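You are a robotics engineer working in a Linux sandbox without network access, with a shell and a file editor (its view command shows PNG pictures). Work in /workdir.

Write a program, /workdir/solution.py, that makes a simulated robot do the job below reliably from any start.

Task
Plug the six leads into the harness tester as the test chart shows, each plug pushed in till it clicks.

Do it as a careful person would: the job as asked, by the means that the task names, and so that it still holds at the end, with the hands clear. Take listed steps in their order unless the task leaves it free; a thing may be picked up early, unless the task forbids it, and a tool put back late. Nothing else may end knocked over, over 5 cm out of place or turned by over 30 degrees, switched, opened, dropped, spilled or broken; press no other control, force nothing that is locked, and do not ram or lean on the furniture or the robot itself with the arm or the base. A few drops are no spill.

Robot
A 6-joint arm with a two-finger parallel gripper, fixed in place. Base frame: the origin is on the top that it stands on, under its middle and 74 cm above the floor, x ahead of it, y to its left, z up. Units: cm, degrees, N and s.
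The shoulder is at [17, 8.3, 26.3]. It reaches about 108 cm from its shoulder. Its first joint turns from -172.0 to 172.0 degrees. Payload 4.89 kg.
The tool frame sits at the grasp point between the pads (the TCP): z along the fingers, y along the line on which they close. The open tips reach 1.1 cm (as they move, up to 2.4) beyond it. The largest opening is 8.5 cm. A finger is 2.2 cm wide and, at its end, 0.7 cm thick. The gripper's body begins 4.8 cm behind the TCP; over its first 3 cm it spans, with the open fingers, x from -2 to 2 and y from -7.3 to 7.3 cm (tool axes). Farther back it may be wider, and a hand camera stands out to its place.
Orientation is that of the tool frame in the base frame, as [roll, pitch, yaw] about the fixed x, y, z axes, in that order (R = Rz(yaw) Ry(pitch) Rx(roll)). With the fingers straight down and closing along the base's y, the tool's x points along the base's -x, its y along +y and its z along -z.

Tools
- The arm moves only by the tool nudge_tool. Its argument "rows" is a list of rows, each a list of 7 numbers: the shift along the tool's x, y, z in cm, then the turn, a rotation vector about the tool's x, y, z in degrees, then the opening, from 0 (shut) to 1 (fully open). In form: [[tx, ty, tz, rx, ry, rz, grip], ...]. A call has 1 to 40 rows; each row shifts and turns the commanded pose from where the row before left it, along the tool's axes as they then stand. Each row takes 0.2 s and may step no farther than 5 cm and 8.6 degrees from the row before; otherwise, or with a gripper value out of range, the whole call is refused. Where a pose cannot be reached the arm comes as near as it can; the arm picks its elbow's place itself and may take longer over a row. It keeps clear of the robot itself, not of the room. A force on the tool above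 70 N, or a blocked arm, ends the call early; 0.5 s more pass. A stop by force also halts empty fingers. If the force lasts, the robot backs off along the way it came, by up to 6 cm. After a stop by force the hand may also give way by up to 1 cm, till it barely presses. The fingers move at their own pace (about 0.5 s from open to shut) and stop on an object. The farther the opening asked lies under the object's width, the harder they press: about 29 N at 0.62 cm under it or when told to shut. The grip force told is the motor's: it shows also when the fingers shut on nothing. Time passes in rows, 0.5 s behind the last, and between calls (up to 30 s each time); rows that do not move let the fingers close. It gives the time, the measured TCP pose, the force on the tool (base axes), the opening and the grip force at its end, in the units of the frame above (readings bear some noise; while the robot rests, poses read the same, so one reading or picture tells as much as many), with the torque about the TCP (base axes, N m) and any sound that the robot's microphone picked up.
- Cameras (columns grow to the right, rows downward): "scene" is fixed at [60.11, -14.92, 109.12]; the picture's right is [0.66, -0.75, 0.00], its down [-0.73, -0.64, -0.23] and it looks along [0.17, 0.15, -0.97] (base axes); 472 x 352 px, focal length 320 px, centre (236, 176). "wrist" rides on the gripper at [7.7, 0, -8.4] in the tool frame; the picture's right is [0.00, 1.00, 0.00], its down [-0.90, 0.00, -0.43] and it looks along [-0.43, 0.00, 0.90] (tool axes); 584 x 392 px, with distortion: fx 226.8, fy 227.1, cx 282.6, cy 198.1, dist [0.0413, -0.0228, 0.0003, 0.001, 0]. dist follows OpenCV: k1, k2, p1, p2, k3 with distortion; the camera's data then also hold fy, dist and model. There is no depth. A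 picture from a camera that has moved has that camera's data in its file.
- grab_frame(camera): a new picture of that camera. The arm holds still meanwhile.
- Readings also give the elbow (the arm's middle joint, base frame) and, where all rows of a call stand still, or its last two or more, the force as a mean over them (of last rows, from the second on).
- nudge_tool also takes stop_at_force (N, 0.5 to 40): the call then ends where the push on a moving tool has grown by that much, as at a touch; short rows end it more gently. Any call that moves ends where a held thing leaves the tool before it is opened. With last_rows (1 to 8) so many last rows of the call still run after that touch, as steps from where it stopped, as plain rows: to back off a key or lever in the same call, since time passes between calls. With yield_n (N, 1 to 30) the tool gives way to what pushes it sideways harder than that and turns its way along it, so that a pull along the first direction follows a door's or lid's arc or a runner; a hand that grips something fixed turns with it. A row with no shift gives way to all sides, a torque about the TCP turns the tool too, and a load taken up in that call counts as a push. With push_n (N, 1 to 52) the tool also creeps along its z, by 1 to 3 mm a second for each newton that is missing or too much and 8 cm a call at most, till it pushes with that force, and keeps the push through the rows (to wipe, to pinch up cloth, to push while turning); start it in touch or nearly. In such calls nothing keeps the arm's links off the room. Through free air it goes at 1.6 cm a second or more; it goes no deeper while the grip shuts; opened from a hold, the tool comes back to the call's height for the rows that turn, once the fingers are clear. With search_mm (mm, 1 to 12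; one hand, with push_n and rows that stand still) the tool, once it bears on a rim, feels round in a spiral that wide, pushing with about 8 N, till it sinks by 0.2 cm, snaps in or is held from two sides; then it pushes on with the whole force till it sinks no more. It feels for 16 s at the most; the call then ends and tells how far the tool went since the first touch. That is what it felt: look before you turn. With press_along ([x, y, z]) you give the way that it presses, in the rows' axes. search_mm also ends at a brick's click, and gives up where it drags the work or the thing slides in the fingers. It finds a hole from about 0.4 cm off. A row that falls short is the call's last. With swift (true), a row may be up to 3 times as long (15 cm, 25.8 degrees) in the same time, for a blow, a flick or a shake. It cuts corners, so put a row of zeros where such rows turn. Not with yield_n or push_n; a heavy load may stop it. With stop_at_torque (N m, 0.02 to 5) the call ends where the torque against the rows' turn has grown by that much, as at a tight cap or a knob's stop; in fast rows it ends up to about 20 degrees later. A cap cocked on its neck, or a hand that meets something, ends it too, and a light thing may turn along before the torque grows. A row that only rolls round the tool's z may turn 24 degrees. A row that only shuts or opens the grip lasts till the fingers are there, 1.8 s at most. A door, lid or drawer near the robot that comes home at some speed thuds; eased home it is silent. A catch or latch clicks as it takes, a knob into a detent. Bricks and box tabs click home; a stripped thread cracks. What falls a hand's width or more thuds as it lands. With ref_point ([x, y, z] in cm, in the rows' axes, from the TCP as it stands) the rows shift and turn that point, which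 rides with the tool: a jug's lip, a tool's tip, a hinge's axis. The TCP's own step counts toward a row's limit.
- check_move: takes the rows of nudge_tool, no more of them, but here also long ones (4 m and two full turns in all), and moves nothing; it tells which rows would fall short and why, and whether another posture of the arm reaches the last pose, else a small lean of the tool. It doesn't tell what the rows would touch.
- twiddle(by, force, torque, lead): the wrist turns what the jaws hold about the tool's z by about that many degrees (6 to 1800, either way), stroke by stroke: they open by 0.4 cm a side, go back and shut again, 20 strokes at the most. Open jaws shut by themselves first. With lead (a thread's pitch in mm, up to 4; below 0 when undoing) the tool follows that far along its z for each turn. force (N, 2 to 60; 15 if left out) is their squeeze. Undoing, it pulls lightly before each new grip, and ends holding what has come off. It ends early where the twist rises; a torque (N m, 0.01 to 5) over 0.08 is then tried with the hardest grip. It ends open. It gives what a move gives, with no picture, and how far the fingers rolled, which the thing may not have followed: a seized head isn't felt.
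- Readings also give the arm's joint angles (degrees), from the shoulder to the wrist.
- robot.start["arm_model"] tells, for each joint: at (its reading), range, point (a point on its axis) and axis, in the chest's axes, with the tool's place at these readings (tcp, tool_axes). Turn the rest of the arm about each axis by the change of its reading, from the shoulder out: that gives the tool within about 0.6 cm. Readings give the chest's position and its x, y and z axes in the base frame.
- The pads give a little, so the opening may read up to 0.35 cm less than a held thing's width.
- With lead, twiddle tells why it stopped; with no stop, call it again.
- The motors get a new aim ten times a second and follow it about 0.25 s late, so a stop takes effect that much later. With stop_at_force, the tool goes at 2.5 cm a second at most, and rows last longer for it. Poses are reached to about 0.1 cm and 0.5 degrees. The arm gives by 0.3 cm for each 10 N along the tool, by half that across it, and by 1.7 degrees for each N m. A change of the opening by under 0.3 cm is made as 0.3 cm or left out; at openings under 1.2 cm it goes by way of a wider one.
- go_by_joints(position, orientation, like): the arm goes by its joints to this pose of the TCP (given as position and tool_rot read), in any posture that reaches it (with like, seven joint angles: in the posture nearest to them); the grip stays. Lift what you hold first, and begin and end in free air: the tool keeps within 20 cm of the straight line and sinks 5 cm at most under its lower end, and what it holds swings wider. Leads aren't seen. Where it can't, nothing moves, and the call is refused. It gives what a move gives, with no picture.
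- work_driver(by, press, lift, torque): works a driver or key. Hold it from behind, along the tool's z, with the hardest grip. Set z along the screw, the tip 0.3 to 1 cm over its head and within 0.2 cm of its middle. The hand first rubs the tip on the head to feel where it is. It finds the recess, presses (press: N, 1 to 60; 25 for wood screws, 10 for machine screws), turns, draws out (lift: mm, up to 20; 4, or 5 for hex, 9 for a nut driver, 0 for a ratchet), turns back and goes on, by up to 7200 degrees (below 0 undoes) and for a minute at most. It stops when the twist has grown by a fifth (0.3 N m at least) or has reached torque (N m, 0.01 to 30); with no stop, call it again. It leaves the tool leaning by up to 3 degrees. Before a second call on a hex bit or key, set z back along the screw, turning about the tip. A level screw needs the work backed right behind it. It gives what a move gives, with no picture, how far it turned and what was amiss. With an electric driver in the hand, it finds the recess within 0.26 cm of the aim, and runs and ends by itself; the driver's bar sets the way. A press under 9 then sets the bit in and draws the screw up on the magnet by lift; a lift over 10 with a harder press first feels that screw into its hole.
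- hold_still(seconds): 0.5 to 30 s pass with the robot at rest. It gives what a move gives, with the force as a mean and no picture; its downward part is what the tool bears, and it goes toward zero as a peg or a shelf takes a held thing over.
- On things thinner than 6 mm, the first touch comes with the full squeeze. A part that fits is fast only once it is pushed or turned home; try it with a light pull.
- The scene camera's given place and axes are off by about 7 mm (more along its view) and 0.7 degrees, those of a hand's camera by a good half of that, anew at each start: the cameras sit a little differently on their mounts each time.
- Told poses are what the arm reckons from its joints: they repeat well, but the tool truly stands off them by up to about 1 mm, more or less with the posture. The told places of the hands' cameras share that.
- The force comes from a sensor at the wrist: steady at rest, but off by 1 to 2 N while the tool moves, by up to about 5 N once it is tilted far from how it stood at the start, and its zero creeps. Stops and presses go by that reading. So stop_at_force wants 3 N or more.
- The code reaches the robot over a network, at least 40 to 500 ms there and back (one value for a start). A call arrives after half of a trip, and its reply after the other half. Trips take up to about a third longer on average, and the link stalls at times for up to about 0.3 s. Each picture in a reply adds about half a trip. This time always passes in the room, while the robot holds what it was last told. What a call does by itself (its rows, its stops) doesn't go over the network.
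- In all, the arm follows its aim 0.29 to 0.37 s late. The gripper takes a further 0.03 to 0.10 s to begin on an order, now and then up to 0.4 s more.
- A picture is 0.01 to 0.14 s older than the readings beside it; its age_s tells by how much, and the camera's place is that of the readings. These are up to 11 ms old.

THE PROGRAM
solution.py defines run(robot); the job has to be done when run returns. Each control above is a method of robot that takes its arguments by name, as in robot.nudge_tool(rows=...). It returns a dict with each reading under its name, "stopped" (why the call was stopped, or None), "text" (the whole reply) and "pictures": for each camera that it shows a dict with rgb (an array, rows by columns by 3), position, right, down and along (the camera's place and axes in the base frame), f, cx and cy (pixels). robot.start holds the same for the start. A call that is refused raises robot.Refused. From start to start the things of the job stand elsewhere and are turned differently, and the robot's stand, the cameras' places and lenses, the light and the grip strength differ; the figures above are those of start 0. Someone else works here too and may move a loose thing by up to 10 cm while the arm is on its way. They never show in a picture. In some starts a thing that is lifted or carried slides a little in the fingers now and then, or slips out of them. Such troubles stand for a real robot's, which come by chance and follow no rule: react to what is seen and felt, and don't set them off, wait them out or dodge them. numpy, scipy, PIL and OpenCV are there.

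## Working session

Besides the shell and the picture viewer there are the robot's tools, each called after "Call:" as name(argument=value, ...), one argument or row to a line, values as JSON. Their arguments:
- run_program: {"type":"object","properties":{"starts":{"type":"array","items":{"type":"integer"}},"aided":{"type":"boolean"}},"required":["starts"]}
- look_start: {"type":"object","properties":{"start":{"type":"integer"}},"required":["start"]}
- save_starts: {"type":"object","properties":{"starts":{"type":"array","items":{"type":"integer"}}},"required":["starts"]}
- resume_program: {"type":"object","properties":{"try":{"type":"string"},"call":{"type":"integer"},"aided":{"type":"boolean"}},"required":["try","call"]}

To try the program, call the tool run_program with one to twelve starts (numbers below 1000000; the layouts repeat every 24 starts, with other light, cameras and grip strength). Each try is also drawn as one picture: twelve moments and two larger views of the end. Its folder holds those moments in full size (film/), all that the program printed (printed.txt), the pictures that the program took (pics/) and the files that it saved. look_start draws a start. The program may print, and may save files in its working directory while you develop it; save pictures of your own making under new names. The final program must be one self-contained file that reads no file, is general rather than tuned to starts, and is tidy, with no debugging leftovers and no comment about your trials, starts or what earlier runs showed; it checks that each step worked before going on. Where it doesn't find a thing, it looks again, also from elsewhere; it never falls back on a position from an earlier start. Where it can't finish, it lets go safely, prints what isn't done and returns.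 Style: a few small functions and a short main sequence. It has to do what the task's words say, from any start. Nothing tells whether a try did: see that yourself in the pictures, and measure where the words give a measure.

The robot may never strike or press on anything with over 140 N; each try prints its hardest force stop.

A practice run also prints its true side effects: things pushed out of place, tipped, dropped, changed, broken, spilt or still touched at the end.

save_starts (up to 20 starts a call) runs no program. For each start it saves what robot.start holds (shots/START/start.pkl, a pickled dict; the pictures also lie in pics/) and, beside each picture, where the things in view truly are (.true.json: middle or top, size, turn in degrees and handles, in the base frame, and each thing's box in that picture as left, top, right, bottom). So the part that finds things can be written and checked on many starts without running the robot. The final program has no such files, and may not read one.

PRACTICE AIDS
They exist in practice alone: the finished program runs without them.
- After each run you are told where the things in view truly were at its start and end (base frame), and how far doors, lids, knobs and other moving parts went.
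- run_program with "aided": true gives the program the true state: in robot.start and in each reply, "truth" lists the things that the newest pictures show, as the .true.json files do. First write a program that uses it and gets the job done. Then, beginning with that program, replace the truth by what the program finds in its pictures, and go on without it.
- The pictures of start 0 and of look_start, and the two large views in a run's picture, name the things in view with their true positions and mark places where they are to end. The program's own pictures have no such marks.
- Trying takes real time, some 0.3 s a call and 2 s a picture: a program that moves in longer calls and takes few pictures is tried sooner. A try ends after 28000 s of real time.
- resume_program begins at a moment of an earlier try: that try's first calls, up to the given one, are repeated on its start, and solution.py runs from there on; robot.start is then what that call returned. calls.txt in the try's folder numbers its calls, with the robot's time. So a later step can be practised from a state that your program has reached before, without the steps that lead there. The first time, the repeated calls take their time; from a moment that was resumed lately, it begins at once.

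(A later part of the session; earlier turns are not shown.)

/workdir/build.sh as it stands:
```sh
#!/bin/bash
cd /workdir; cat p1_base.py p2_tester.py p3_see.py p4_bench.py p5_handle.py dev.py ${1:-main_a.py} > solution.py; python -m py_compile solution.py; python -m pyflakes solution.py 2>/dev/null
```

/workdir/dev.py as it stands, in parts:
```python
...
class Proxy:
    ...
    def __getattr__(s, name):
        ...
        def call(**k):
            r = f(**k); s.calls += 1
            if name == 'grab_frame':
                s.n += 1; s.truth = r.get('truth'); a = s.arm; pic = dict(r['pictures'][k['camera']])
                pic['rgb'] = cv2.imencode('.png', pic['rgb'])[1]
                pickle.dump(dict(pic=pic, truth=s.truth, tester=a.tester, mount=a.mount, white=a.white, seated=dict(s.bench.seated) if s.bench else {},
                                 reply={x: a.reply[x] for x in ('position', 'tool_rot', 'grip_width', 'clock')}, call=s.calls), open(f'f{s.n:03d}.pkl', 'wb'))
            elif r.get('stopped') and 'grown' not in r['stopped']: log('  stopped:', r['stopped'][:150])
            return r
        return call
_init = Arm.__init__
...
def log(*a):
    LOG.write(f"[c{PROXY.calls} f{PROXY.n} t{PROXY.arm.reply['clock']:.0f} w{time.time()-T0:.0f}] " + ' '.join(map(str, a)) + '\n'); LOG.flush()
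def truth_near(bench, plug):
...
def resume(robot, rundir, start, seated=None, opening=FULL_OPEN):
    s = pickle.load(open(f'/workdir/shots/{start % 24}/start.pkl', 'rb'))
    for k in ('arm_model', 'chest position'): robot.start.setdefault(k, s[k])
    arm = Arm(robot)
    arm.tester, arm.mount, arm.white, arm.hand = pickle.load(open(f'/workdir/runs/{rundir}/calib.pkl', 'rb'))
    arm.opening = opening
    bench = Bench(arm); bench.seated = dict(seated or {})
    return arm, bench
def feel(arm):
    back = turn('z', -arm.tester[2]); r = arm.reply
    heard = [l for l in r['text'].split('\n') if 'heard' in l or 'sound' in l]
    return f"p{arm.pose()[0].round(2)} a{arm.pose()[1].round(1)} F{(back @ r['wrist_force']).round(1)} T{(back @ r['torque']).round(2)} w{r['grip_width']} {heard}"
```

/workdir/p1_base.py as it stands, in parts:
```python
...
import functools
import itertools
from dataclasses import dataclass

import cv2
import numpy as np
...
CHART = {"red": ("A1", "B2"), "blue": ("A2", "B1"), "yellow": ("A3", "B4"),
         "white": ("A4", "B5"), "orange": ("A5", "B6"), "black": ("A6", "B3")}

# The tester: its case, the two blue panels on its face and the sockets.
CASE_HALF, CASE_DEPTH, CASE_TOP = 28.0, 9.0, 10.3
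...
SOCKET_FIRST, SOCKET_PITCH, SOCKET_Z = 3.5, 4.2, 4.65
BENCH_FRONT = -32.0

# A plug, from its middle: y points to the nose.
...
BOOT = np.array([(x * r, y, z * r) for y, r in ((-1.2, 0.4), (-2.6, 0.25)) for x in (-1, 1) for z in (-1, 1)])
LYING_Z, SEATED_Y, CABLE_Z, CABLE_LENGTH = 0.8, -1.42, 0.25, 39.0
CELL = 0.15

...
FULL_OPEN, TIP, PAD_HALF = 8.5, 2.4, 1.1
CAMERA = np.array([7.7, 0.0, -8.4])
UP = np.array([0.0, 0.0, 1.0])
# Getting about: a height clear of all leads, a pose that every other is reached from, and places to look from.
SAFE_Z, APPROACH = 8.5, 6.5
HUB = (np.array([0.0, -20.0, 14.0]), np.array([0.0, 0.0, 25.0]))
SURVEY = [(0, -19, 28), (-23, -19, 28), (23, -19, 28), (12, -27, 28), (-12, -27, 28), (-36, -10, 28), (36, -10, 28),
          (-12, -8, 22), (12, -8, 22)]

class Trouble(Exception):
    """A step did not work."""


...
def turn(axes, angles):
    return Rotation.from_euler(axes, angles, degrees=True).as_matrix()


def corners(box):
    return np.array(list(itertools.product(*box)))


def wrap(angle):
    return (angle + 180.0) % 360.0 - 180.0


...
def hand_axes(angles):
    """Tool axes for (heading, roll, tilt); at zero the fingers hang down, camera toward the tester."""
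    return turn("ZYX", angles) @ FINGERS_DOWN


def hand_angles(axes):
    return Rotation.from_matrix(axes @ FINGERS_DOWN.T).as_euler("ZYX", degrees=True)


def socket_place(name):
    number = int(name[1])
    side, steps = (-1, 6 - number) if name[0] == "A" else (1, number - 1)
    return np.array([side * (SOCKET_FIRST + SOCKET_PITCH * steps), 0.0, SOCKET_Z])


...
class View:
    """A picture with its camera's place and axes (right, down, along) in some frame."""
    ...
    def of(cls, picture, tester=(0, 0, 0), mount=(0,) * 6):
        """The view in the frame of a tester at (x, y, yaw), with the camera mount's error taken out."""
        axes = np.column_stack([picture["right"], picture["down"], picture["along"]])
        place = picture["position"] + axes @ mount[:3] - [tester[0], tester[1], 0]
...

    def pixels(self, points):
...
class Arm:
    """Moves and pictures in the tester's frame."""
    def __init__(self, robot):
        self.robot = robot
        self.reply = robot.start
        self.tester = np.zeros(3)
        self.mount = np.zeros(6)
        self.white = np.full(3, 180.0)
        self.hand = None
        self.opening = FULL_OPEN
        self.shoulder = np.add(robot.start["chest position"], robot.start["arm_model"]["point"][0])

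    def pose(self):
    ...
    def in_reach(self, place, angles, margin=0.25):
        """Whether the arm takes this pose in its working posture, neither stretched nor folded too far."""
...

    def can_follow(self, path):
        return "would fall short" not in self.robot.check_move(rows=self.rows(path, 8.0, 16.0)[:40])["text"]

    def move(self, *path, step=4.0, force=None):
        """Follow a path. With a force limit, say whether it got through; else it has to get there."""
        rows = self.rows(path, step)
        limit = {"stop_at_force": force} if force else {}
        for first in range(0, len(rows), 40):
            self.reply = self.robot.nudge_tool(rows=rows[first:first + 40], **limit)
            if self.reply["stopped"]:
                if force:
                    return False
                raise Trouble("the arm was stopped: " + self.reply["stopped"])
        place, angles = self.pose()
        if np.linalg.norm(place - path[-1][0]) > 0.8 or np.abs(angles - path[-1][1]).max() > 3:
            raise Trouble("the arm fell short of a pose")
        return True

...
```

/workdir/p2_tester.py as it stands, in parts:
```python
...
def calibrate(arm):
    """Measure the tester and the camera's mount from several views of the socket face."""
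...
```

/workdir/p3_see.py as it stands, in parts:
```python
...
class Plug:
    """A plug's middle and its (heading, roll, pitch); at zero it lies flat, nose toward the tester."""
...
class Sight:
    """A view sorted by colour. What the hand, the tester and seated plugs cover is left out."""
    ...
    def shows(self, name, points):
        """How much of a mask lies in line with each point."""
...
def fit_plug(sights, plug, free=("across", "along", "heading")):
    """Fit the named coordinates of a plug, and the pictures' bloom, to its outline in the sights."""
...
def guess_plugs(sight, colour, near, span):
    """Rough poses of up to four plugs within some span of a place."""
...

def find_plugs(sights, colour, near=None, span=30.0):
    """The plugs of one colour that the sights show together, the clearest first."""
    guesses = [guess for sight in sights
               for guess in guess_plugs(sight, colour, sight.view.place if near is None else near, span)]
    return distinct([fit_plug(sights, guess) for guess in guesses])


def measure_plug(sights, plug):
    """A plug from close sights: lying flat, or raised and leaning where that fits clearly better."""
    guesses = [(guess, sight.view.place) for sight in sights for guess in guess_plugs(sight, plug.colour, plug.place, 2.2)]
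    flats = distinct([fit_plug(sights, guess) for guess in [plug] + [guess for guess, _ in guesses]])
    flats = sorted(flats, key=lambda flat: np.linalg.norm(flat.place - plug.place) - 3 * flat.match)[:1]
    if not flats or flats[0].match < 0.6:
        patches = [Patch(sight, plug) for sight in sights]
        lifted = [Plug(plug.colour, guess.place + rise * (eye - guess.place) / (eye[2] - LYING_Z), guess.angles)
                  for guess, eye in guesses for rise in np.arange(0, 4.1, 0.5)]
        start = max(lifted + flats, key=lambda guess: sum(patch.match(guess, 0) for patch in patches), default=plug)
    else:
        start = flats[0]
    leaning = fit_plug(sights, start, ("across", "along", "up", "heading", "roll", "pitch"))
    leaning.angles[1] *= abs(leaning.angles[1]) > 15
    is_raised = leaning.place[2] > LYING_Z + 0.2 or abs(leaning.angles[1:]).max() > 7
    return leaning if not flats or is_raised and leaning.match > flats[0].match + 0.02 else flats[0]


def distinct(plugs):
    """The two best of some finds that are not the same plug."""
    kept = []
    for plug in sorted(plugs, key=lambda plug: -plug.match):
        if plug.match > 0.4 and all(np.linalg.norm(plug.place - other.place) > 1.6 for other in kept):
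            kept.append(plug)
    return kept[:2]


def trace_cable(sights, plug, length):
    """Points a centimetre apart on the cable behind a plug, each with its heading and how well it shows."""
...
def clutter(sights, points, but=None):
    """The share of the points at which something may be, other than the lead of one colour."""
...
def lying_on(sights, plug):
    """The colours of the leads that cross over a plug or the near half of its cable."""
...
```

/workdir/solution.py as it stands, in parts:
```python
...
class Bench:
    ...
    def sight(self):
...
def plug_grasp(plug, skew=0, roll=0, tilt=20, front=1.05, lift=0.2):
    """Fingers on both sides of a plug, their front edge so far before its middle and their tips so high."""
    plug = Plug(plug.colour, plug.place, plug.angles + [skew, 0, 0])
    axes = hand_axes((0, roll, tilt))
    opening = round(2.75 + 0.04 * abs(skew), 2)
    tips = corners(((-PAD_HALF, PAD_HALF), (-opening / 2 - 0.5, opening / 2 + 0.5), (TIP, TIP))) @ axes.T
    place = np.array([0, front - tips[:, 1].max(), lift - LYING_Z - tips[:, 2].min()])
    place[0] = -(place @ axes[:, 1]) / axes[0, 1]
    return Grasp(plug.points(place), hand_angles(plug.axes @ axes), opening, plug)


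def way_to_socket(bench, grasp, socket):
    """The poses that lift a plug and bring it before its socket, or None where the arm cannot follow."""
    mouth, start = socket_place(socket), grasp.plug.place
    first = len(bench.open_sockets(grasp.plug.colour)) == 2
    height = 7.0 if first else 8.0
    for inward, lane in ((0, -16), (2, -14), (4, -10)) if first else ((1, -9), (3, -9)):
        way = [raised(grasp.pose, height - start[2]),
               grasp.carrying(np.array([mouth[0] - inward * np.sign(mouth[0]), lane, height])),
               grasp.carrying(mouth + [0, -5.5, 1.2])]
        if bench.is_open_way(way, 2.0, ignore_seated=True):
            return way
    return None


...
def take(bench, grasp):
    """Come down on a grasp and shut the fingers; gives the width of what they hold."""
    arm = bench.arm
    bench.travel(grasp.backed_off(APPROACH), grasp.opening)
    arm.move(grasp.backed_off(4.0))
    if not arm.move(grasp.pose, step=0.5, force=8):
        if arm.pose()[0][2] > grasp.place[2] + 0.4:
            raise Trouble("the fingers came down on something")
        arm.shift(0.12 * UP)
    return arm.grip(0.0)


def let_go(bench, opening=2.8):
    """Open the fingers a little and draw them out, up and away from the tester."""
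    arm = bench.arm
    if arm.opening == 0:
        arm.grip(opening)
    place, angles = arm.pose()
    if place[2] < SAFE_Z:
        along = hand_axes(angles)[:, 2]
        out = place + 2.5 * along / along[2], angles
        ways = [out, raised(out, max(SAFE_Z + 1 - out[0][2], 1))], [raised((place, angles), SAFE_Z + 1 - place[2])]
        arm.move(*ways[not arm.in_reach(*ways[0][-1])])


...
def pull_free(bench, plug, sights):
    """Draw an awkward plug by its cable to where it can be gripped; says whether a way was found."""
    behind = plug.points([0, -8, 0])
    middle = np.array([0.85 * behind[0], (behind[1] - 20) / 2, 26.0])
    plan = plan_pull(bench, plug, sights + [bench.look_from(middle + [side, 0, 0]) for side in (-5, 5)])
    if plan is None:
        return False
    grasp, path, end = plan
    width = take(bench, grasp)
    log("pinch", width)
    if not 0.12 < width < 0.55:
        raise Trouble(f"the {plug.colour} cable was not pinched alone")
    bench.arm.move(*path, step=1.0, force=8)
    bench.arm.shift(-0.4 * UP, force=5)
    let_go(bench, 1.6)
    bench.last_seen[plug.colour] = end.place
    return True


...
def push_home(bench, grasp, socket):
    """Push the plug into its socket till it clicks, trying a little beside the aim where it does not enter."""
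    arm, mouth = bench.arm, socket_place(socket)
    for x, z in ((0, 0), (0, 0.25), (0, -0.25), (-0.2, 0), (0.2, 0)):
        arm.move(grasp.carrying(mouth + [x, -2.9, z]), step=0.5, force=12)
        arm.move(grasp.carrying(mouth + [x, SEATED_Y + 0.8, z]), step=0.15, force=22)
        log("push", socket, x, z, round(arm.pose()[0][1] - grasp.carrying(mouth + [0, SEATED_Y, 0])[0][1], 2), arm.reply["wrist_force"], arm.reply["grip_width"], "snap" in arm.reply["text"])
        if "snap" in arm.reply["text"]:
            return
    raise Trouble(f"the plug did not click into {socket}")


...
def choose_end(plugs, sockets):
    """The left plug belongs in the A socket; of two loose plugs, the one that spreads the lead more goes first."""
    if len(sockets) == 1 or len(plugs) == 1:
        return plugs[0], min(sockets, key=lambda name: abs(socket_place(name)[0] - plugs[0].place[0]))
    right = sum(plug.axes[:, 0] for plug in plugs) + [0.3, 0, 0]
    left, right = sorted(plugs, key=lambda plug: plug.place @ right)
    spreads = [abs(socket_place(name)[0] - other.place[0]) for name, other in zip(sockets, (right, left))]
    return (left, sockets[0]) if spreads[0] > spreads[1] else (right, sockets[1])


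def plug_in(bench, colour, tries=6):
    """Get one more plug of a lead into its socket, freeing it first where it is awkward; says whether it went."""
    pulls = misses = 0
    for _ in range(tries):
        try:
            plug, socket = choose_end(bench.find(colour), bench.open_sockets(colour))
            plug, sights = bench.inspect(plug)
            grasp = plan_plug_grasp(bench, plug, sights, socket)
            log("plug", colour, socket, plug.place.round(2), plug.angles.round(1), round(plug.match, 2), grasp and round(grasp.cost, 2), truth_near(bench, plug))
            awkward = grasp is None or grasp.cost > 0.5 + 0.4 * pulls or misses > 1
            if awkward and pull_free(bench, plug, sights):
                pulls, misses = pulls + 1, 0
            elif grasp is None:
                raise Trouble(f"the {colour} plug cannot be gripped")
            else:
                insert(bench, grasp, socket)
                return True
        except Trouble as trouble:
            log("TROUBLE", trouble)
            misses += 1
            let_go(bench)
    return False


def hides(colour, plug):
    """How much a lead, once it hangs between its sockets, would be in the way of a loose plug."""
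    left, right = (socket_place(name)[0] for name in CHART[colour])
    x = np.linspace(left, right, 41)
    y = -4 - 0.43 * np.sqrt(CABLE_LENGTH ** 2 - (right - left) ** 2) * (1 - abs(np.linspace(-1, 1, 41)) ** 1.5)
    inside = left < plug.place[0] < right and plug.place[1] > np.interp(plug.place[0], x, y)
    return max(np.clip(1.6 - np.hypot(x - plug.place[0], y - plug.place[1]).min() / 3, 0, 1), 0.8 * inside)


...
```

View /workdir/tmp/b.png

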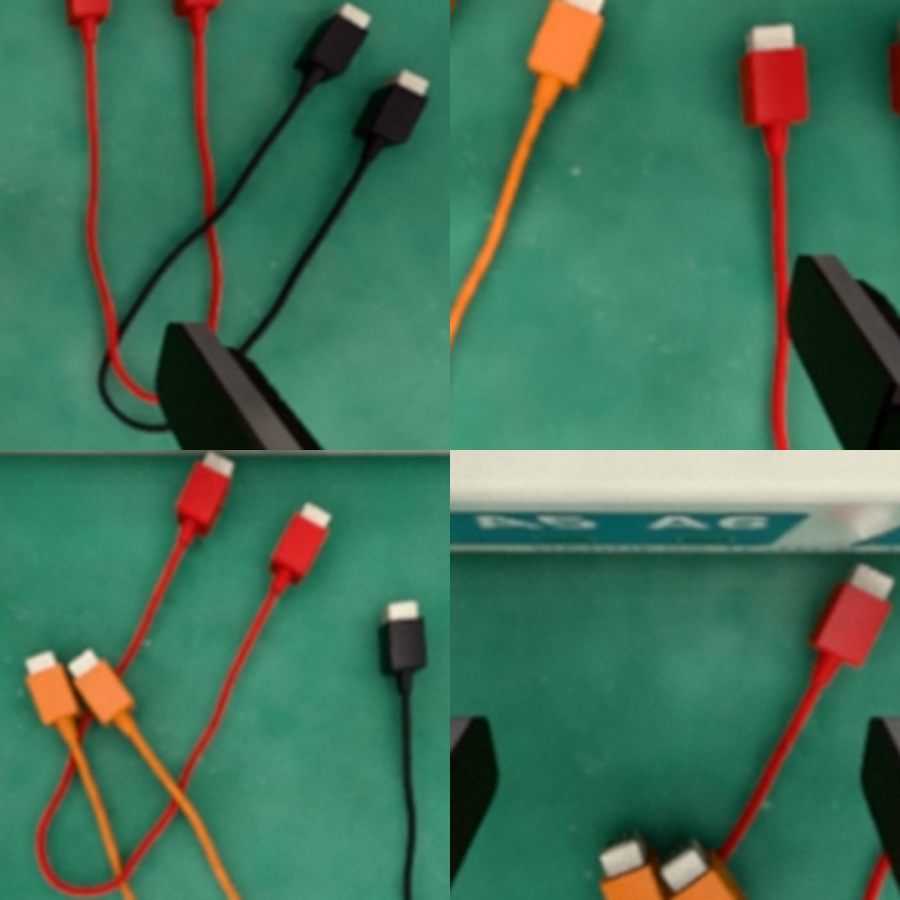

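```bash
cd /workdir; mkdir -p old; cp p*.py main_a.py old/
python - <<'E'
import re
s=open('p1_base.py').read()
s=s.replace("import itertools\nfrom dataclasses import dataclass\n","import itertools\nimport re\nfrom dataclasses import dataclass, replace\n")
s=s.replace('BENCH_FRONT = -32.0\n','BENCH_FRONT, BENCH_HALF = -32.0, 50.0\n')
s=s.replace("LYING_Z, SEATED_Y, CABLE_Z, CABLE_LENGTH = 0.8, -1.42, 0.25, 39.0\n","NOSE_TIP = np.array([0.0, 2.25, 0.0])\nLYING_Z, SEATED_Y, CABLE_Z, CABLE_LENGTH = 0.8, -1.42, 0.25, 39.0\n")
s=s.replace('''

class Trouble(Exception):''','''
# Where a plug does not go in: offsets of its nose (x, z), and turns about its nose (heading, roll, pitch).
AIMS = [(0, 0), (0, 0.3), (0, -0.3), (0.25, 0), (-0.25, 0), (0, 0.55), (0, -0.55)]
WIGGLES = [(0, 0, 0), (0, 0, 6), (0, 0, -6), (4.5, 0, 0), (-4.5, 0, 0), (0, 6, 0), (0, -6, 0)]


class Trouble(Exception):''')
s=s.replace('''        self.opening = FULL_OPEN
        self.shoulder''','''        self.opening = FULL_OPEN
        self.sounds = []
        self.shoulder''')
s=s.replace("< 168","< 171")
a=s.index("    def move(self"); 
s=s[:a]+'''    def call(self, control, **arguments):
        """Use one of the robot's controls, and note the clicks of plugs going in and coming out."""
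        try:
            reply = getattr(self.robot, control)(**arguments)
        except self.robot.Refused as refusal:
            raise Trouble(f"a call was refused: {refusal}") from refusal
        self.sounds += re.findall("snap|pop", " ".join(re.findall("heard:.*", reply["text"])))
        return reply

    def can_follow(self, path):
        return "would fall short" not in self.call("check_move", rows=self.rows(path, 8.0, 16.0)[:40])["text"]

    def move(self, *path, step=4.0, force=None):
        """Follow a path. With a force limit, say whether it got to the end; else it has to get there."""
        rows = self.rows(path, step)
        limit = {"stop_at_force": force} if force else {}
        for first in range(0, len(rows), 40):
            self.reply = self.call("nudge_tool", rows=rows[first:first + 40], **limit)
            if self.reply["stopped"]:
                break
        place, angles = self.pose()
        arrived = np.linalg.norm(place - path[-1][0]) < 0.8 and abs(wrap(angles - path[-1][1])).max() < 3
        if not force and not arrived:
            raise Trouble("the arm did not get to a pose")
        return arrived and not self.reply["stopped"]

    def shift(self, offset, **options):
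        place, angles = self.pose()
        return self.move((place + offset, angles), **options)

    def grip(self, opening):
        self.opening = opening
        self.reply = self.call("nudge_tool", rows=[[0, 0, 0, 0, 0, 0, opening / FULL_OPEN]])
        return self.reply["grip_width"]

    def picture(self, camera="wrist"):
        return self.call("grab_frame", camera=camera)["pictures"][camera]

    def look(self):
        return View.of(self.picture(), self.tester, self.mount)

'''
a=s.index("    def can_follow(self, path):"); b=s.index("    def call(self")
s=s[:a]+s[b:]
open('p1_base.py','w').write(s)

s=open('p3_see.py').read()
s=s.replace('''    is_raised = leaning.place[2] > LYING_Z + 0.2 or abs(leaning.angles[1:]).max() > 7
''','''    leaning.place[2] = max(leaning.place[2] - 0.1, LYING_Z)
    is_raised = leaning.place[2] > LYING_Z + 0.3 or leaning.angles[1] != 0 or not -4.5 < leaning.angles[2] < 9
''')
s=s.replace('''    return distinct([fit_plug(sights, guess) for guess in guesses])
''','''    return distinct([fit_plug(sights, guess) for guess in guesses if abs(guess.place[0]) < BENCH_HALF])
''')
s=s.replace('''def distinct(plugs):
    """The two best of some finds that are not the same plug."""''','''def distinct(plugs):
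    """The best of some finds that are not the same plug, the clearest first."""''').replace("    return kept[:2]\n","    return kept\n")
open('p3_see.py','w').write(s)
E
cat > p4_bench.py <<'E'
# ---------------------------------------------------------------- getting about and looking

def lattice(box, counts):
    return np.array(list(itertools.product(*(np.linspace(*side, count) for side, count in zip(box, counts)))))


def both_sides(points):
    return np.vstack([points, points * [1, -1, 1]])


def raised(pose, height):
    return pose[0] + height * UP, pose[1]


@functools.lru_cache
def hand_points(opening):
    """Points that fill the fingers, their links, the gripper's body and the camera, in the tool frame."""
    gap = opening / 2
    tip = TIP - 1.3 * (opening / FULL_OPEN) ** 2.5
    boxes = (((-1.1, 1.1), (gap, gap + 0.75), (0.5, tip)), ((-1.1, 1.1), (gap, gap + 1.6), (-2, 0.5)),
             ((-1.9, 1.9), (0, min(gap + 3.5, 7.3)), (-4.8, -2)), ((-2, 2), (0, 7.3), (-7.8, -4.8)),
             ((-4, 4), (0, 6), (-22, -7.8)), ((4, 10.2), (0, 2.5), (-12, -6.5)))
    return both_sides(np.vstack([lattice(box, (3, 4, 4)) for box in boxes]))


class Bench:
    """The work place: what is plugged in, where the hand may go, and what the camera finds."""

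    def __init__(self, arm):
        self.arm = arm
        self.seated = set()
        self.last_seen = {}
        self.mirages = []
        self.chance = np.random.default_rng(0)
        self.hub = {name: arm.reply[reading] for name, reading in
                    (("position", "position"), ("orientation", "tool_rot"), ("like", "joint angles"))}

    def open_sockets(self, colour):
        return [name for name in CHART[colour] if name not in self.seated]

    def is_free(self, place, angles, opening, ignore_seated=False):
        """Whether the hand reaches this pose, clear of the bench, the tester, its chart and the seated plugs."""
        if not self.arm.in_reach(place, angles):
            return False
        points = place + hand_points(opening) @ hand_axes(angles).T
        boxes = [((-CASE_HALF - 0.6, -0.4, 0), (CASE_HALF + 0.6, 25, CASE_TOP + 0.6)), ((-18, 8, 0), (18, 25, 60))]
        boxes += [(socket_place(name) - [1.3, 5.0, 1.3], socket_place(name) + [1.3, 0, 1.3])
                  for name in self.seated if not ignore_seated]
        return points[:, 2].min() > 0 and not any(((points > low) & (points < high)).all(1).any() for low, high in boxes)

    def is_open_way(self, path, opening, ignore_seated=False):
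        """Whether the hand is free all along a path of poses."""
        for start, end in zip(path, path[1:]):
            start, end = np.concatenate(start), np.concatenate(end)
            count = int(max(np.linalg.norm((end - start)[:3]) / 2, abs(end - start)[3:].max() / 8)) + 2
            if not all(self.is_free(*np.split(pose, 2), opening, ignore_seated) for pose in np.linspace(start, end, count)[1:]):
                return False
        return True

    def can_take(self, grasp, ignore_seated=False):
        way = grasp.way_in()
        return self.is_free(*way[0], grasp.opening) and self.is_open_way(way, grasp.opening, ignore_seated)

    def travel(self, goal, opening):
        """Bring the empty hand to a pose above everything on the bench."""
        arm, start = self.arm, self.arm.pose()
        arm.opening = opening
        for between in ([], [HUB], [raised(start, 8), HUB], [raised(start, 8), HUB, raised(goal, 8)]):
            if self.is_open_way([start, *between, goal], opening):
                return arm.move(*between, goal)
        raise Trouble("there is no way to a pose")

    def go_home(self):
        """Bring the hand back to the hub; from an awkward posture, by the joints."""
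        try:
            self.travel(HUB, FULL_OPEN)
        except Trouble:
            self.arm.shift(8 * UP, force=15)
            self.arm.reply = self.arm.call("go_by_joints", **self.hub)

    def look_from(self, camera, at_sockets=False):
        """A sight straight down from this camera place, or from the nearest one that the arm reaches."""
        inward = np.array([-camera[0], -18 - camera[1], 0]) / max(np.hypot(camera[0], 18 + camera[1]), 1)
        for step in range(0, 30, 2):
            for angles in ((0, 0, 25), (0, -15, 25), (0, 15, 25), (0, 0, 40)):
                pose = camera + step * inward - hand_axes(angles) @ CAMERA, angles
                if self.is_free(*pose, FULL_OPEN):
                    self.travel(pose, FULL_OPEN)
                    return Sight(self.arm.look(), self.arm.white, self.arm.hand, () if at_sockets else self.seated)
        raise Trouble("there is no place to look from")

    def loose_plugs(self, colour, finds):
        """The likeliest of some finds, as many as the lead has loose plugs, and noted for the next search."""
        def belief(plug):
            return plug.match - 0.15 * sum(np.linalg.norm(plug.place - place) < 2 for place in self.mirages)

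        plugs = sorted(distinct(finds), key=belief, reverse=True)[:len(self.open_sockets(colour))]
        if plugs:
            self.last_seen[colour] = np.mean([plug.place for plug in plugs], axis=0)
        return plugs, len(plugs) == len(self.open_sockets(colour)) and belief(plugs[-1]) > 0.68

    def find(self, colour):
        """The loose plugs of one colour; looks from place to place till it is sure of all of them."""
        near, finds = self.last_seen.get(colour, HUB[0]), []
        first = (near[0], min(near[1] - 3, -8), 27)
        for camera in [first] + sorted(SURVEY, key=lambda camera: abs(camera[0] - first[0])):
            finds += find_plugs(self.look_from(np.array(camera, float)), colour)
            plugs, sure = self.loose_plugs(colour, finds)
            if sure:
                break
        if not plugs:
            raise Trouble(f"no loose {colour} plug was found")
        return plugs

    def survey(self, colours):
        """The loose plugs that a sweep along the bench shows, by colour, and its sights."""
        side = 1 if self.arm.pose()[0][0] < 0 else -1
        sights = [self.look_from(np.array(camera, float)) for camera in sorted(SURVEY[:3])[::side]]
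        return {colour: self.loose_plugs(colour, sum((find_plugs(sight, colour) for sight in sights), []))[0]
                for colour in colours}, sights

    def inspect(self, rough):
        """Measure a plug from both of its sides; gives the plug and the two sights."""
        across = turn("z", rough.angles[0])[:, 0]
        above = np.array([rough.place[0], min(rough.place[1] - 2, -5), 20.0])
        sights = [self.look_from(above + side * 6.5 * across) for side in (1, -1)]
        plug = measure_plug(sights, rough)
        if plug.match < 0.6:
            self.mirages.append(rough.place)
        if plug.match < 0.35:
            raise Trouble(f"the {plug.colour} plug is no longer there")
        return plug, sights

    def look_at_sockets(self, names):
        """The plugs that stick in these sockets, each as it sits there, by socket."""
        sights, plugs = {}, {}
        for name in sorted(names, key=lambda name: socket_place(name)[0]):
            seat = socket_place(name) + [0, SEATED_Y, 0]
            stations = sorted(sorted((-28, -18, -9, 0, 9, 18, 28), key=lambda x: abs(x - seat[0]))[:2])
            for x in stations:
                sights[x] = sights.get(x) or self.look_from(np.array([x, -2.5, 19.0]), at_sockets=True)
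            pair = [sights[x] for x in stations]
            plug = max((fit_plug(pair, Plug(COLOUR_OF[name], seat - [0, out, 0], np.zeros(3))) for out in (0, 0.7)),
                       key=lambda plug: plug.match)
            log("socket", name, (plug.place - seat).round(2), plug.angles.round(1), round(plug.match, 2), truth_near(self, plug))
            if plug.match > 0.55 and np.linalg.norm(plug.points(NOSE_TIP) - socket_place(name)) < 1.3:
                plugs[name] = plug
        return plugs


E
python - <<'E'
s=open('/workdir/p1_base.py').read()
s=s.replace('''"black": ("A6", "B3")}
''','''"black": ("A6", "B3")}
COLOUR_OF = {name: colour for colour, names in CHART.items() for name in names}
''')
open('/workdir/p1_base.py','w').write(s)
s=open('/workdir/p3_see.py').read()
a=s.index("def find_plugs"); b=s.index("def measure_plug")
s=s[:a]+'''def find_plugs(sight, colour):
    """The plugs of one colour that a sight shows on the bench."""
    guesses = guess_plugs(sight, colour, sight.view.place, 30.0)
    return distinct([fit_plug([sight], guess) for guess in guesses if abs(guess.place[0]) < BENCH_HALF])


'''+s[b:]
open('/workdir/p3_see.py','w').write(s)
E
cat > p5_handle.py <<'E'
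# ---------------------------------------------------------------- gripping

@dataclass
class Grasp:
    """A pose of the hand with its opening, and the plug that it takes. With a run-up it comes low, from the front."""
    place: np.ndarray
    angles: np.ndarray
    opening: float
    plug: Plug
    run_up: float = 0.0
    cost: float = 0.0

    @property
    def pose(self):
        return self.place, self.angles

    def way_in(self):
        entry = self.place + self.run_up * turn("z", self.plug.angles[0])[:, 1]
        along = hand_axes(self.angles)[:, 2]
        return [(entry + height * along / along[2], self.angles) for height in (APPROACH, 4.0, 0.0)] + [self.pose]

    def carrying(self, nose, angles=(0, 0, 0)):
        """The hand's pose that has the plug's nose at this place, and the plug at these angles."""
        change = turn("ZYX", angles) @ self.plug.axes.T
        return nose + change @ (self.place - self.plug.points(NOSE_TIP)), hand_angles(change @ hand_axes(self.angles))

    def carried(self, place, angles):
        """The plug, when the hand is at this pose."""
        change = hand_axes(angles) @ hand_axes(self.angles).T
        return Plug(self.plug.colour, place + change @ (self.plug.place - self.place),
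                    Rotation.from_matrix(change @ self.plug.axes).as_euler("ZYX", degrees=True))

    def finger_clutter(self, sights, inner, place):
        """How much lies at the tips and beside the fingers at some place, from a distance off the middle outward."""
        return np.array([clutter(sights, place + both_sides(lattice(
            ((-1.3, 1.3), (inner, self.opening / 2 + 0.85), depths), (9, 4, 5))) @ hand_axes(self.angles).T)
            for depths in ((1.2, TIP - 0.1), (-2.4, 0.6))])


def plug_grasp(plug, roll=0, tilt=20, skew=0, front=0.85, lift=0.2, run_up=0.0):
    """Fingers on both sides of a plug, their front edge so far before its middle and their tips so high."""
    plug = replace(plug, angles=plug.angles + [skew, 0, 0])
    axes = hand_axes((0, roll, tilt))
    opening = round(2.75 + 0.04 * abs(skew), 2)
    tips = corners(((-PAD_HALF, PAD_HALF), (-opening / 2 - 0.5, opening / 2 + 0.5), (TIP, TIP))) @ axes.T
    place = np.array([0, front - tips[:, 1].max(), lift - LYING_Z - tips[:, 2].min()])
    place[0] = -(place @ axes[:, 1]) / axes[0, 1]
    return Grasp(plug.points(place), hand_angles(plug.axes @ axes), opening, plug, run_up)


def leanings(bench, plug, socket):
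    """The (roll, tilt) of the grasps that reach a socket with a plug. For a far socket the hand leans outward."""
    deep = socket_place(socket) + [0, SEATED_Y + 0.8, 0] + NOSE_TIP
    for roll in (0, -9, 9):
        found = [(roll, tilt) for tilt in ((22, 32, 10, 42) if roll == 0 else (10, 15))
                 if bench.arm.in_reach(*plug_grasp(plug, roll, tilt).carrying(deep))]
        if found:
            return found
    raise Trouble(f"{socket} is out of reach")


def way_to_socket(bench, grasp, socket):
    """The poses that lift a plug and bring it before its socket, or None where the arm cannot follow."""
    mouth = socket_place(socket)
    first = len(bench.open_sockets(grasp.plug.colour)) == 2
    for inward, lane in ((0, -14), (2, -12), (4, -8)) if first else ((1, -7), (3, -7)):
        way = [raised(grasp.pose, CARRY_Z - grasp.plug.place[2]),
               grasp.carrying(np.array([mouth[0] - inward * np.sign(mouth[0]), lane, CARRY_Z])),
               grasp.carrying(mouth + [0, -3.2, 1.2])]
        if bench.is_open_way([grasp.pose] + way, 2.0, ignore_seated=True):
            return way
    return None


def plan_grasp(bench, plug, sights, socket):
    """The best grasp in which a loose plug can go into its socket, or None."""
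    options = []
    for (roll, tilt), skew, (front, lift), run_up in itertools.product(
            leanings(bench, plug, socket), (0, -14, 14), ((0.85, 0.2), (0.85, 0.5), (0.3, 0.2), (0.3, 0.5)), (0, 2, 4, 6)):
        if run_up and (tilt > 22 or skew or front < 0.5):
            continue
        grasp = plug_grasp(plug, roll, tilt, skew, front, lift, run_up)
        inner = 1.25 + 0.02 * abs(skew)
        grasp.cost = (0.003 * abs(tilt - (10 if run_up else 24)) + (0.018 + 0.002 * abs(roll)) * abs(skew)
                      + 0.1 * (0.85 - front) + 0.15 * (lift - 0.2) + bench.chance.uniform(0, 0.03)
                      + grasp.finger_clutter(sights, inner, grasp.way_in()[2][0]) @ [3, 5])
        if run_up:
            grasp.cost += 0.15 + 0.02 * run_up + grasp.finger_clutter(sights, inner, grasp.place) @ [0.4, 1.5]
        options.append(grasp)
    return next((grasp for grasp in sorted(options, key=lambda grasp: grasp.cost)
                 if bench.can_take(grasp) and way_to_socket(bench, grasp, socket)), None)


def take(bench, grasp):
    """Come down on a grasp and shut the fingers; gives the width of what they hold."""
    arm = bench.arm
    over, near, entry, _ = grasp.way_in()
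    bench.travel(over, grasp.opening)
    arm.move(near)
    if not arm.move(entry, step=0.5, force=6):
        if arm.pose()[0][2] > entry[0][2] + 0.4:
            raise Trouble("the fingers came down on something")
        arm.shift(0.12 * UP)
    if grasp.run_up and not arm.shift(grasp.place - entry[0], step=0.4, force=5):
        raise Trouble("the fingers ran into something")
    return arm.grip(0.0)


def let_go(bench, opening=2.8):
    """Open the fingers a little and draw them out, up and away from the tester."""
    arm = bench.arm
    if arm.opening == 0:
        arm.grip(opening if arm.reply["grip_width"] < 2.3 else arm.reply["grip_width"] + 0.8)
    place, angles = arm.pose()
    if place[2] < SAFE_Z:
        along = hand_axes(angles)[:, 2]
        out = place + 2.5 * along / along[2], angles
        ways = [out, raised(out, max(SAFE_Z + 1 - out[0][2], 1))], [raised((place, angles), SAFE_Z + 1 - place[2])]
        arm.move(*ways[not arm.in_reach(*ways[0][-1])], step=1.0, force=15)


# ---------------------------------------------------------------- moving a plug to a better spot

def free_spots(bench, plug, sights, socket):
    """Poses to which a plug can be swung on its cable, with room to be gripped there; the best come first."""
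    anchors = [socket_place(name) + [0, -4, 0] for name in CHART[plug.colour] if name in bench.seated]
    room = lattice(((-2.8, 2.8), (-4.5, 2.5), (-0.5, 1.7)), (12, 15, 2))
    spots = []
    for across, along in itertools.product(np.arange(-15.0, 16.0, 2.5), np.arange(-20.0, 11.0, 2.5)):
        place = (plug.place + turn("z", plug.angles[0]) @ [across, along, 0]) * [1, 1, 0] + LYING_Z * UP
        spot = Plug(plug.colour, place, np.array([wrap(plug.angles[0] - np.degrees(np.arctan(across / 14))), 0, 0]))
        slack = all(np.linalg.norm(place - anchor) < CABLE_LENGTH - 4 for anchor in anchors)
        if slack and -27 < place[1] < -7 and abs(place[0]) < 38 and np.hypot(across, along) > 3:
            points = spot.points(room)
            unseen = 1 - np.max([sight.shows("shown", points) for sight in sights], axis=0).mean()
            spots.append((6 * clutter(sights, points, plug.colour) + 0.7 * unseen + 0.015 * np.hypot(across, along)
                          + 0.002 * abs(spot.angles[0]) + 0.012 * abs(place[1] + 19) + bench.chance.uniform(0, 0.1), spot))
    roll, tilt = leanings(bench, plug, socket)[0]
    return ((cost, spot) for cost, spot in sorted(spots, key=lambda option: option[0])
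            if bench.can_take(plug_grasp(spot, roll, tilt)))


def cable_grasps(bench, plug, sights):
    """Pinches on the cable behind a plug; those near the plug, on this cable alone and with room come first."""
    flat = Plug(plug.colour, plug.place * [1, 1, 0] + LYING_Z * UP, plug.angles * [1, 0, 0])
    options = []
    for step, (point, heading, seen) in enumerate(trace_cable(sights, plug, 18)):
        others = clutter(sights, point + lattice(((-0.6, 0.6), (-1.5, 1.5), (0, 0.3)), (5, 11, 2)) @ turn("z", heading).T, plug.colour)
        for side, skew, tilt in itertools.product((0, 180), (0, -25, 25), (5, 25, 45)) if seen > 0.6 else ():
            angles = np.array([wrap(heading + side + skew), 0.0, tilt])
            axes = hand_axes(angles)
            lowest = point * [1, 1, 0] + turn("z", angles[0]) @ [0, -PAD_HALF * (1 - tilt / 60), 0.06]
            grasp = Grasp(lowest - TIP * axes[:, 2] + PAD_HALF * axes[:, 0], angles, 1.6 + 0.03 * abs(skew), flat)
            if bench.is_free(*grasp.pose, grasp.opening):
                grasp.cost = (0.025 * abs(step - 1.5) + 0.003 * tilt + 0.005 * abs(skew) + 0.0005 * abs(angles[0]) + 2 * others
                              + grasp.finger_clutter(sights, 0.5 + 0.02 * abs(skew), grasp.place) @ [4, 8]
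                              + bench.chance.uniform(0, 0.1))
                options.append(grasp)
    return (grasp for grasp in sorted(options, key=lambda grasp: grasp.cost) if bench.can_take(grasp))


def swept_clutter(grasp, path, sights):
    """How much lies in the way of the fingertips and of the plug, as a pinch follows a path."""
    plug_points = lattice(((-0.9, 0.9), (-2.5, 2.2), (-0.2, 1.0)), (3, 6, 2))
    tip_points = lattice(((-1.1, 1.1), (-0.9, 0.9), (0, TIP)), (3, 3, 3))
    total = 0.0
    for start, end in zip([grasp.pose] + path, path):
        length = np.linalg.norm(end[0] - start[0])
        poses = [np.split(pose, 2) for pose in np.linspace(np.concatenate(start), np.concatenate(end), int(length) + 2)[1:]]
        points = np.vstack([np.vstack([grasp.carried(*pose).points(plug_points), pose[0] + tip_points @ hand_axes(pose[1]).T])
                            for pose in poses])
        total += length * clutter(sights, points, grasp.plug.colour)
    return total


def plan_pull(bench, plug, sights, socket):
    """A pinch on a plug's cable and the path that lifts or draws the plug to a free spot, or None."""
    spots = list(itertools.islice(free_spots(bench, plug, sights, socket), 16))
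    options = []
    for grasp in itertools.islice(cable_grasps(bench, plug, sights), 6):
        rod = (grasp.place - plug.place) * [1, 1, 0]
        for (cost, spot), lift in itertools.product(spots, (0.7, 4.0) if np.linalg.norm(rod) < 8 else (0.7,)):
            end = grasp.carrying(spot.points(NOSE_TIP), spot.angles)
            path = [raised(grasp.pose, lift), raised(end, lift), raised(end, 0.3)]
            shoved = max(-(spot.place - plug.place) @ rod / np.linalg.norm(rod), 0) * (lift < 1)
            options.append((grasp.cost + cost + 0.1 * shoved + 0.6 * swept_clutter(grasp, path[:2], sights), grasp, path, spot))
    for cost, grasp, path, spot in sorted(options, key=lambda option: option[0]):
        if bench.is_open_way(path, grasp.opening):
            log("pull", plug.colour, round(cost, 2), round(grasp.cost, 2), grasp.place.round(1), grasp.angles.round(), "lift", round(path[0][0][2] - grasp.place[2], 1), "to", spot.place.round(1), spot.angles.round())
            return grasp, path, spot
    return None


def pull_free(bench, plug, sights, socket):
    """Move an awkward plug by its cable to where it can be gripped; says whether a way was found."""
    behind = plug.points([0, -8, 0])
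    middle = np.array([0.85 * behind[0], (behind[1] - 20) / 2, 26.0])
    plan = plan_pull(bench, plug, sights + [bench.look_from(middle + [side, 0, 0]) for side in (-5, 5)], socket)
    if plan is None:
        return False
    grasp, path, spot = plan
    width = take(bench, grasp)
    log("pinch", width)
    if not 0.12 < width < 0.55:
        raise Trouble(f"the {plug.colour} cable was not pinched alone")
    if not bench.arm.move(*path, step=0.4, force=4):
        log("pull stopped", feel(bench.arm))
        bench.arm.shift((path[-1][0] - bench.arm.pose()[0]) * UP, step=0.4, force=4)
    let_go(bench, 1.6)
    bench.last_seen[plug.colour] = spot.place
    return True


def lay_down(bench, grasp, spots, roll=0):
    """Lay a held plug on the first of these spots that the hand gets to."""
    arm = bench.arm
    place, angles = arm.pose()
    if grasp.carried(place, angles).points(NOSE_TIP)[1] > -2.5 and place[2] > SOCKET_Z:
        arm.shift([0, -3, 0], step=0.5, force=25)
    for spot in spots:
        start, end = arm.pose(), grasp.carrying(spot.points(NOSE_TIP) + (0.2 + abs(roll) / 30) * UP, spot.angles + [0, roll, 0])
        path = [raised(start, max(CARRY_Z - grasp.carried(*start).place[2], 0)), raised(end, CARRY_Z - spot.place[2]), end]
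        if arm.reply["grip_width"] > 1 and bench.is_open_way([start] + path, 2.0, ignore_seated=True):
            log("lay down", spot.place.round(1), spot.angles.round(), roll)
            if arm.move(*path[:2], step=1.0, force=6):
                arm.move(end, step=0.5, force=5)
                bench.last_seen[spot.colour] = spot.place
                return
    if arm.reply["grip_width"] > 1 and grasp.carried(*arm.pose()).place[1] < -7:
        arm.shift((grasp.place - arm.pose()[0]) * UP, step=0.5, force=4)


# ---------------------------------------------------------------- plugging in

def check_hold(bench, grasp):
    """The grasp, corrected by how far the picture shows the plug to have slid along its length."""
    arm = bench.arm
    view, plug = arm.look(), grasp.carried(*arm.pose())
    window = np.zeros(view.picture["rgb"].shape[:2], np.uint8)
    for box in (((-0.8, 0.8), (-2.6, 1.6), (0.6, 0.8)), ((-1.6, 1.6), (1.5, 3.4), (0.6, 0.8))):
        cv2.fillConvexPoly(window, cv2.convexHull(view.pixels(plug.points(corners(box))).round().astype(np.int32)), 1)
    fitted = fit_plug([Sight(view, arm.white, window == 0)], plug, ("along",))
    slid = (fitted.place - plug.place) @ plug.axes[:, 1]
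    log("hold", arm.reply["grip_width"], "slid", round(slid, 2), round(fitted.match, 2), truth_near(bench, plug))
    if fitted.match < 0.3 or not -0.7 < slid < 1.0:
        raise Trouble(f"the {plug.colour} plug is not in its place between the fingers")
    return replace(grasp, plug=replace(grasp.plug, place=grasp.plug.points([0, slid, 0])))


def push_home(bench, grasp, socket):
    """Push the plug into its socket till it clicks: beside the aim where it does not enter, wiggled where it sticks."""
    arm = bench.arm
    for x, z in AIMS:
        nose = grasp.carried(*arm.pose()).points(NOSE_TIP)
        out = [grasp.carrying(nose * [1, 0, 1] + [0, -0.7, 0])] if nose[1] > -0.7 else []
        arm.move(*out, grasp.carrying(socket_place(socket) + [x, -0.7, z]), step=0.5, force=25 if out else 10)
        nose = socket_place(socket) + [x, -0.7, z]
        for angles in WIGGLES:
            heard = len(arm.sounds)
            arm.move(grasp.carrying(nose, angles), grasp.carrying(nose * [1, 0, 1] + [0, 2.3, 0], angles), step=0.15, force=22)
            nose = grasp.carried(*arm.pose()).points(NOSE_TIP)
            log("push", socket, x, z, angles, (nose - socket_place(socket)).round(2), arm.reply["grip_width"], arm.sounds[heard:], bool(arm.reply["stopped"]))
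            if arm.sounds[heard:][-1:] == ["snap"]:
                bench.seated.add(socket)
                return
            if arm.reply["grip_width"] < 1.5:
                raise Trouble(f"the plug slipped from the fingers at {socket}")
            if nose[1] < 0.25:
                break
    raise Trouble(f"the plug did not click into {socket}")


def insert(bench, grasp, sights, socket, misses):
    """Take a plug, carry it to its socket and push it home. Where that fails, lay it on a free spot."""
    arm, plug = bench.arm, grasp.plug
    width = take(bench, grasp)
    log("grasp", grasp.angles.round(1), grasp.opening, "run-up", grasp.run_up, round(grasp.cost, 2), width)
    square = 2.02 if abs(grasp.carrying(UP)[1][1]) > 4 else 1.9
    is_square = abs(width - square) < 0.085 + 0.03 * misses
    if not 1.45 < width < 2.5 or not is_square and not misses:
        raise Trouble(f"the {plug.colour} plug is not square in the fingers")
    grasp = check_hold(bench, grasp)
    try:
        if not is_square:
            raise Trouble(f"the {plug.colour} plug lies on its side or edge")
        way = way_to_socket(bench, grasp, socket)
        if not way or not arm.move(*way, step=1.0, force=6):
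            log(feel(arm), arm.reply["stopped"])
            raise Trouble(f"the {plug.colour} lead was caught or dropped on the way")
        grasp = check_hold(bench, grasp)
        push_home(bench, grasp, socket)
    except Trouble as trouble:
        log("failed", trouble)
        spots = [spot for _, spot in itertools.islice(free_spots(bench, plug, sights, socket), 2)]
        lay_down(bench, grasp, spots + [plug], bench.chance.choice((-35, 35)) if width < 1.78 else 0)
        raise
    let_go(bench)


def choose_end(plugs, sockets):
    """The left plug belongs in the A socket; of two loose plugs, the one that spreads the lead more goes first."""
    if len(sockets) == 1 or len(plugs) == 1:
        return [(plugs[0], min(sockets, key=lambda name: abs(socket_place(name)[0] - plugs[0].place[0])))]
    right = sum(plug.axes[:, 0] for plug in plugs) + [0.3, 0, 0]
    left, right = sorted(plugs, key=lambda plug: plug.place @ right)
    spreads = [abs(socket_place(name)[0] - other.place[0]) for name, other in zip(sockets, (right, left))]
    return [(left, sockets[0]), (right, sockets[1])][::1 if spreads[0] > spreads[1] else -1]


def plug_in(bench, colour, tries=9):
    """Get one more plug of a lead into its socket, freeing it first where it is awkward; says whether it went."""
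    pulls = misses = 0
    for attempt in range(tries):
        seated, socket = len(bench.seated), None
        try:
            ends = choose_end(bench.find(colour), bench.open_sockets(colour))
            plug, socket = ends[attempt // 4 % len(ends)]
            plug, sights = bench.inspect(plug)
            grasp = plan_grasp(bench, plug, sights, socket)
            log("plug", colour, socket, plug.place.round(2), plug.angles.round(1), round(plug.match, 2), grasp and round(grasp.cost, 2), truth_near(bench, plug))
            awkward = grasp is None or grasp.cost > 0.6 + 0.4 * pulls or misses > 2 * pulls + 1
            pulls += awkward
            if not awkward or not pull_free(bench, plug, sights, socket) and grasp:
                insert(bench, grasp, sights, socket, misses)
        except Trouble as trouble:
            log("TROUBLE", trouble)
            misses += 1
            let_go(bench)
            bench.go_home()
            check_sockets(bench, bench.open_sockets(colour))
        if "pop" in bench.arm.sounds:
            check_sockets(bench, COLOUR_OF)
        if len(bench.seated) > seated or not bench.open_sockets(colour):
            return True
    return False


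def check_sockets(bench, names):
    """Look at some sockets, and seat again the plugs that stick in them askew or half out; says whether all was well."""
    plugs = bench.look_at_sockets(names)
    doubtful = [name for name in names if name not in bench.seated or name not in plugs
                or plugs[name].place[1] < SEATED_Y - 0.2 or abs(plugs[name].angles[0]) > 4]
    for name in doubtful:
        bench.seated.discard(name)
        try:
            if name in plugs:
                grasps = (plug_grasp(plugs[name], *leaning) for leaning in leanings(bench, plugs[name], name))
                grasp = next((grasp for grasp in grasps if bench.can_take(grasp, ignore_seated=True)), None)
                if grasp is None or not 1.75 < take(bench, grasp) < 2.2:
                    raise Trouble(f"the plug in {name} could not be gripped")
                log("reseat", name, bench.arm.reply["grip_width"])
                push_home(bench, grasp, name)
        except Trouble as trouble:
            log("TROUBLE", trouble)
        let_go(bench)
    bench.arm.sounds.clear()
    return not doubtful


def hides(colour, plug):
    """How much a lead, once it hangs between its sockets, would be in the way of a loose plug."""
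    left, right = (socket_place(name)[0] for name in CHART[colour])
    x = np.linspace(left, right, 41)
    y = -4 - 0.43 * np.sqrt(CABLE_LENGTH ** 2 - (right - left) ** 2) * (1 - abs(np.linspace(-1, 1, 41)) ** 1.5)
    inside = left < plug.place[0] < right and plug.place[1] > np.interp(plug.place[0], x, y)
    return max(np.clip(1.6 - np.hypot(x - plug.place[0], y - plug.place[1]).min() / 3, 0, 1), 0.8 * inside)


def next_lead(bench, colours):
    """The first lead of the order that takes the upper ones first and hangs the fewest over loose plugs."""
    found, sights = bench.survey(colours)
    above = {colour: set().union(*(lying_on(sights, plug) for plug in plugs)) for colour, plugs in found.items()}
    cost = {(early, late): 1.5 * (late in above[early]) + sum(hides(early, plug) for plug in found[late])
            for early in found for late in found}
    log({colour: ([(*p.place[:2].round().astype(int).tolist(), round(p.angles[0])) for p in plugs], *above[colour]) for colour, plugs in found.items()})
    return min(itertools.permutations(found), key=lambda order: sum(cost[pair] for pair in itertools.combinations(order, 2)))[0]


E
sed -i 's/^SAFE_Z, APPROACH = 8.5, 6.5/SAFE_Z, APPROACH, CARRY_Z = 8.5, 6.5, 8.0/' p1_base.py
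cat > main_a.py <<'E'
def plug_all(bench):
    """Go through the leads that are not yet plugged in, one after the other."""
    colours = [colour for colour in CHART if bench.open_sockets(colour)]
    while colours:
        colour = next_lead(bench, colours)
        colours.remove(colour)
        while bench.open_sockets(colour) and plug_in(bench, colour):
            pass


def run(robot):
    arm = Arm(robot)
    calibrate(arm)
    bench = Bench(arm)
    for _ in range(3):
        plug_all(bench)
        if check_sockets(bench, COLOUR_OF):
            break
    log("SEATED", len(bench.seated), sorted(set(COLOUR_OF) - bench.seated))
    bench.look_from(np.array([0, -12, 30.0]))
E
sed -i 's/seated=dict(s.bench.seated) if s.bench else {}/seated={n: COLOUR_OF[n] for n in s.bench.seated} if s.bench else {}/; s/bench.seated = dict(seated or {})/bench.seated = set(seated or ())/' dev.py
sed -i "s/elif r.get('stopped') and 'grown' not in r\['stopped'\]/elif r.get('stopped') and 'as much as was asked' not in r['stopped']/" dev.py
python - <<'E'
s=open('/workdir/dev.py').read()
s=s.replace("            return r\n","            if 'heard' in r['text'] and 'heard: snap\\n' not in r['text'] + '\\n': log('  ', [l for l in r['text'].split('\\n') if 'heard' in l])\n            return r\n")
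open('/workdir/dev.py','w').write(s)
E
./build.sh; sed -n 150,215p p1_base.py
```

```text
        wrist = forth @ place + [*self.tester[:2], 0] - HAND_LENGTH * axes[:, 2] - self.shoulder
        radius = np.hypot(*wrist[:2])
        if radius < 2 * SIDE_STEP:
            return False
        swing = np.arctan2(wrist[1], wrist[0]) - np.arcsin(SIDE_STEP / radius)
        side = np.array([-np.sin(swing), np.cos(swing), 0.0])
        link = np.cross(axes[:, 2], side)
        link /= np.linalg.norm(link)
        span = np.linalg.norm(wrist - SIDE_STEP * side - WRIST_STEP * link)
        last_joint = np.degrees(np.arctan2(link @ axes[:, 1], -link @ axes[:, 0]))
        unwound = np.degrees(swing) + 90 - self.tester[2] - angles[0]
        return 17.5 < span < UPPER_ARM + FOREARM - margin and abs(unwound + wrap(last_joint - unwound)) < 171

    def rows(self, path, step=4.0, swing=7.0):
        """Rows that lead from the present pose through the (place, angles) poses of a path."""
        place, angles = self.pose()
        rows = []
        for goal, goal_angles in path:
            shift, change = np.subtract(goal, place), np.subtract(goal_angles, angles)
            count = int(np.ceil(max(np.linalg.norm(shift) / step, np.abs(change).sum() / swing, 1e-6)))
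            for _ in range(count):
                axes = hand_axes(angles)
                place, angles = place + shift / count, angles + change / count
                spin = Rotation.from_matrix(axes.T @ hand_axes(angles)).as_rotvec(degrees=True)
                rows.append([*(axes.T @ shift / count).tolist(), *spin.tolist(), self.opening / FULL_OPEN])
        return rows

    def call(self, control, **arguments):
        """Use one of the robot's controls, and note the clicks of plugs going in and coming out."""
        try:
            reply = getattr(self.robot, control)(**arguments)
        except self.robot.Refused as refusal:
            raise Trouble(f"a call was refused: {refusal}") from refusal
        self.sounds += re.findall("snap|pop", " ".join(re.findall("heard:.*", reply["text"])))
        return reply

    def can_follow(self, path):
        return "would fall short" not in self.call("check_move", rows=self.rows(path, 8.0, 16.0)[:40])["text"]

    def move(self, *path, step=4.0, force=None):
        """Follow a path. With a force limit, say whether it got to the end; else it has to get there."""
        rows = self.rows(path, step)
        limit = {"stop_at_force": force} if force else {}
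        for first in range(0, len(rows), 40):
            self.reply = self.call("nudge_tool", rows=rows[first:first + 40], **limit)
            if self.reply["stopped"]:
                break
        place, angles = self.pose()
        arrived = np.linalg.norm(place - path[-1][0]) < 0.8 and abs(wrap(angles - path[-1][1])).max() < 3
        if not force and not arrived:
            raise Trouble("the arm did not get to a pose")
        return arrived and not self.reply["stopped"]

    def shift(self, offset, **options):
        place, angles = self.pose()
        return self.move((place + offset, angles), **options)

    def grip(self, opening):
        self.opening = opening
        self.reply = self.call("nudge_tool", rows=[[0, 0, 0, 0, 0, 0, opening / FULL_OPEN]])
        return self.reply["grip_width"]

    def picture(self, camera="wrist"):
        return self.call("grab_frame", camera=camera)["pictures"][camera]

    def look(self):
```

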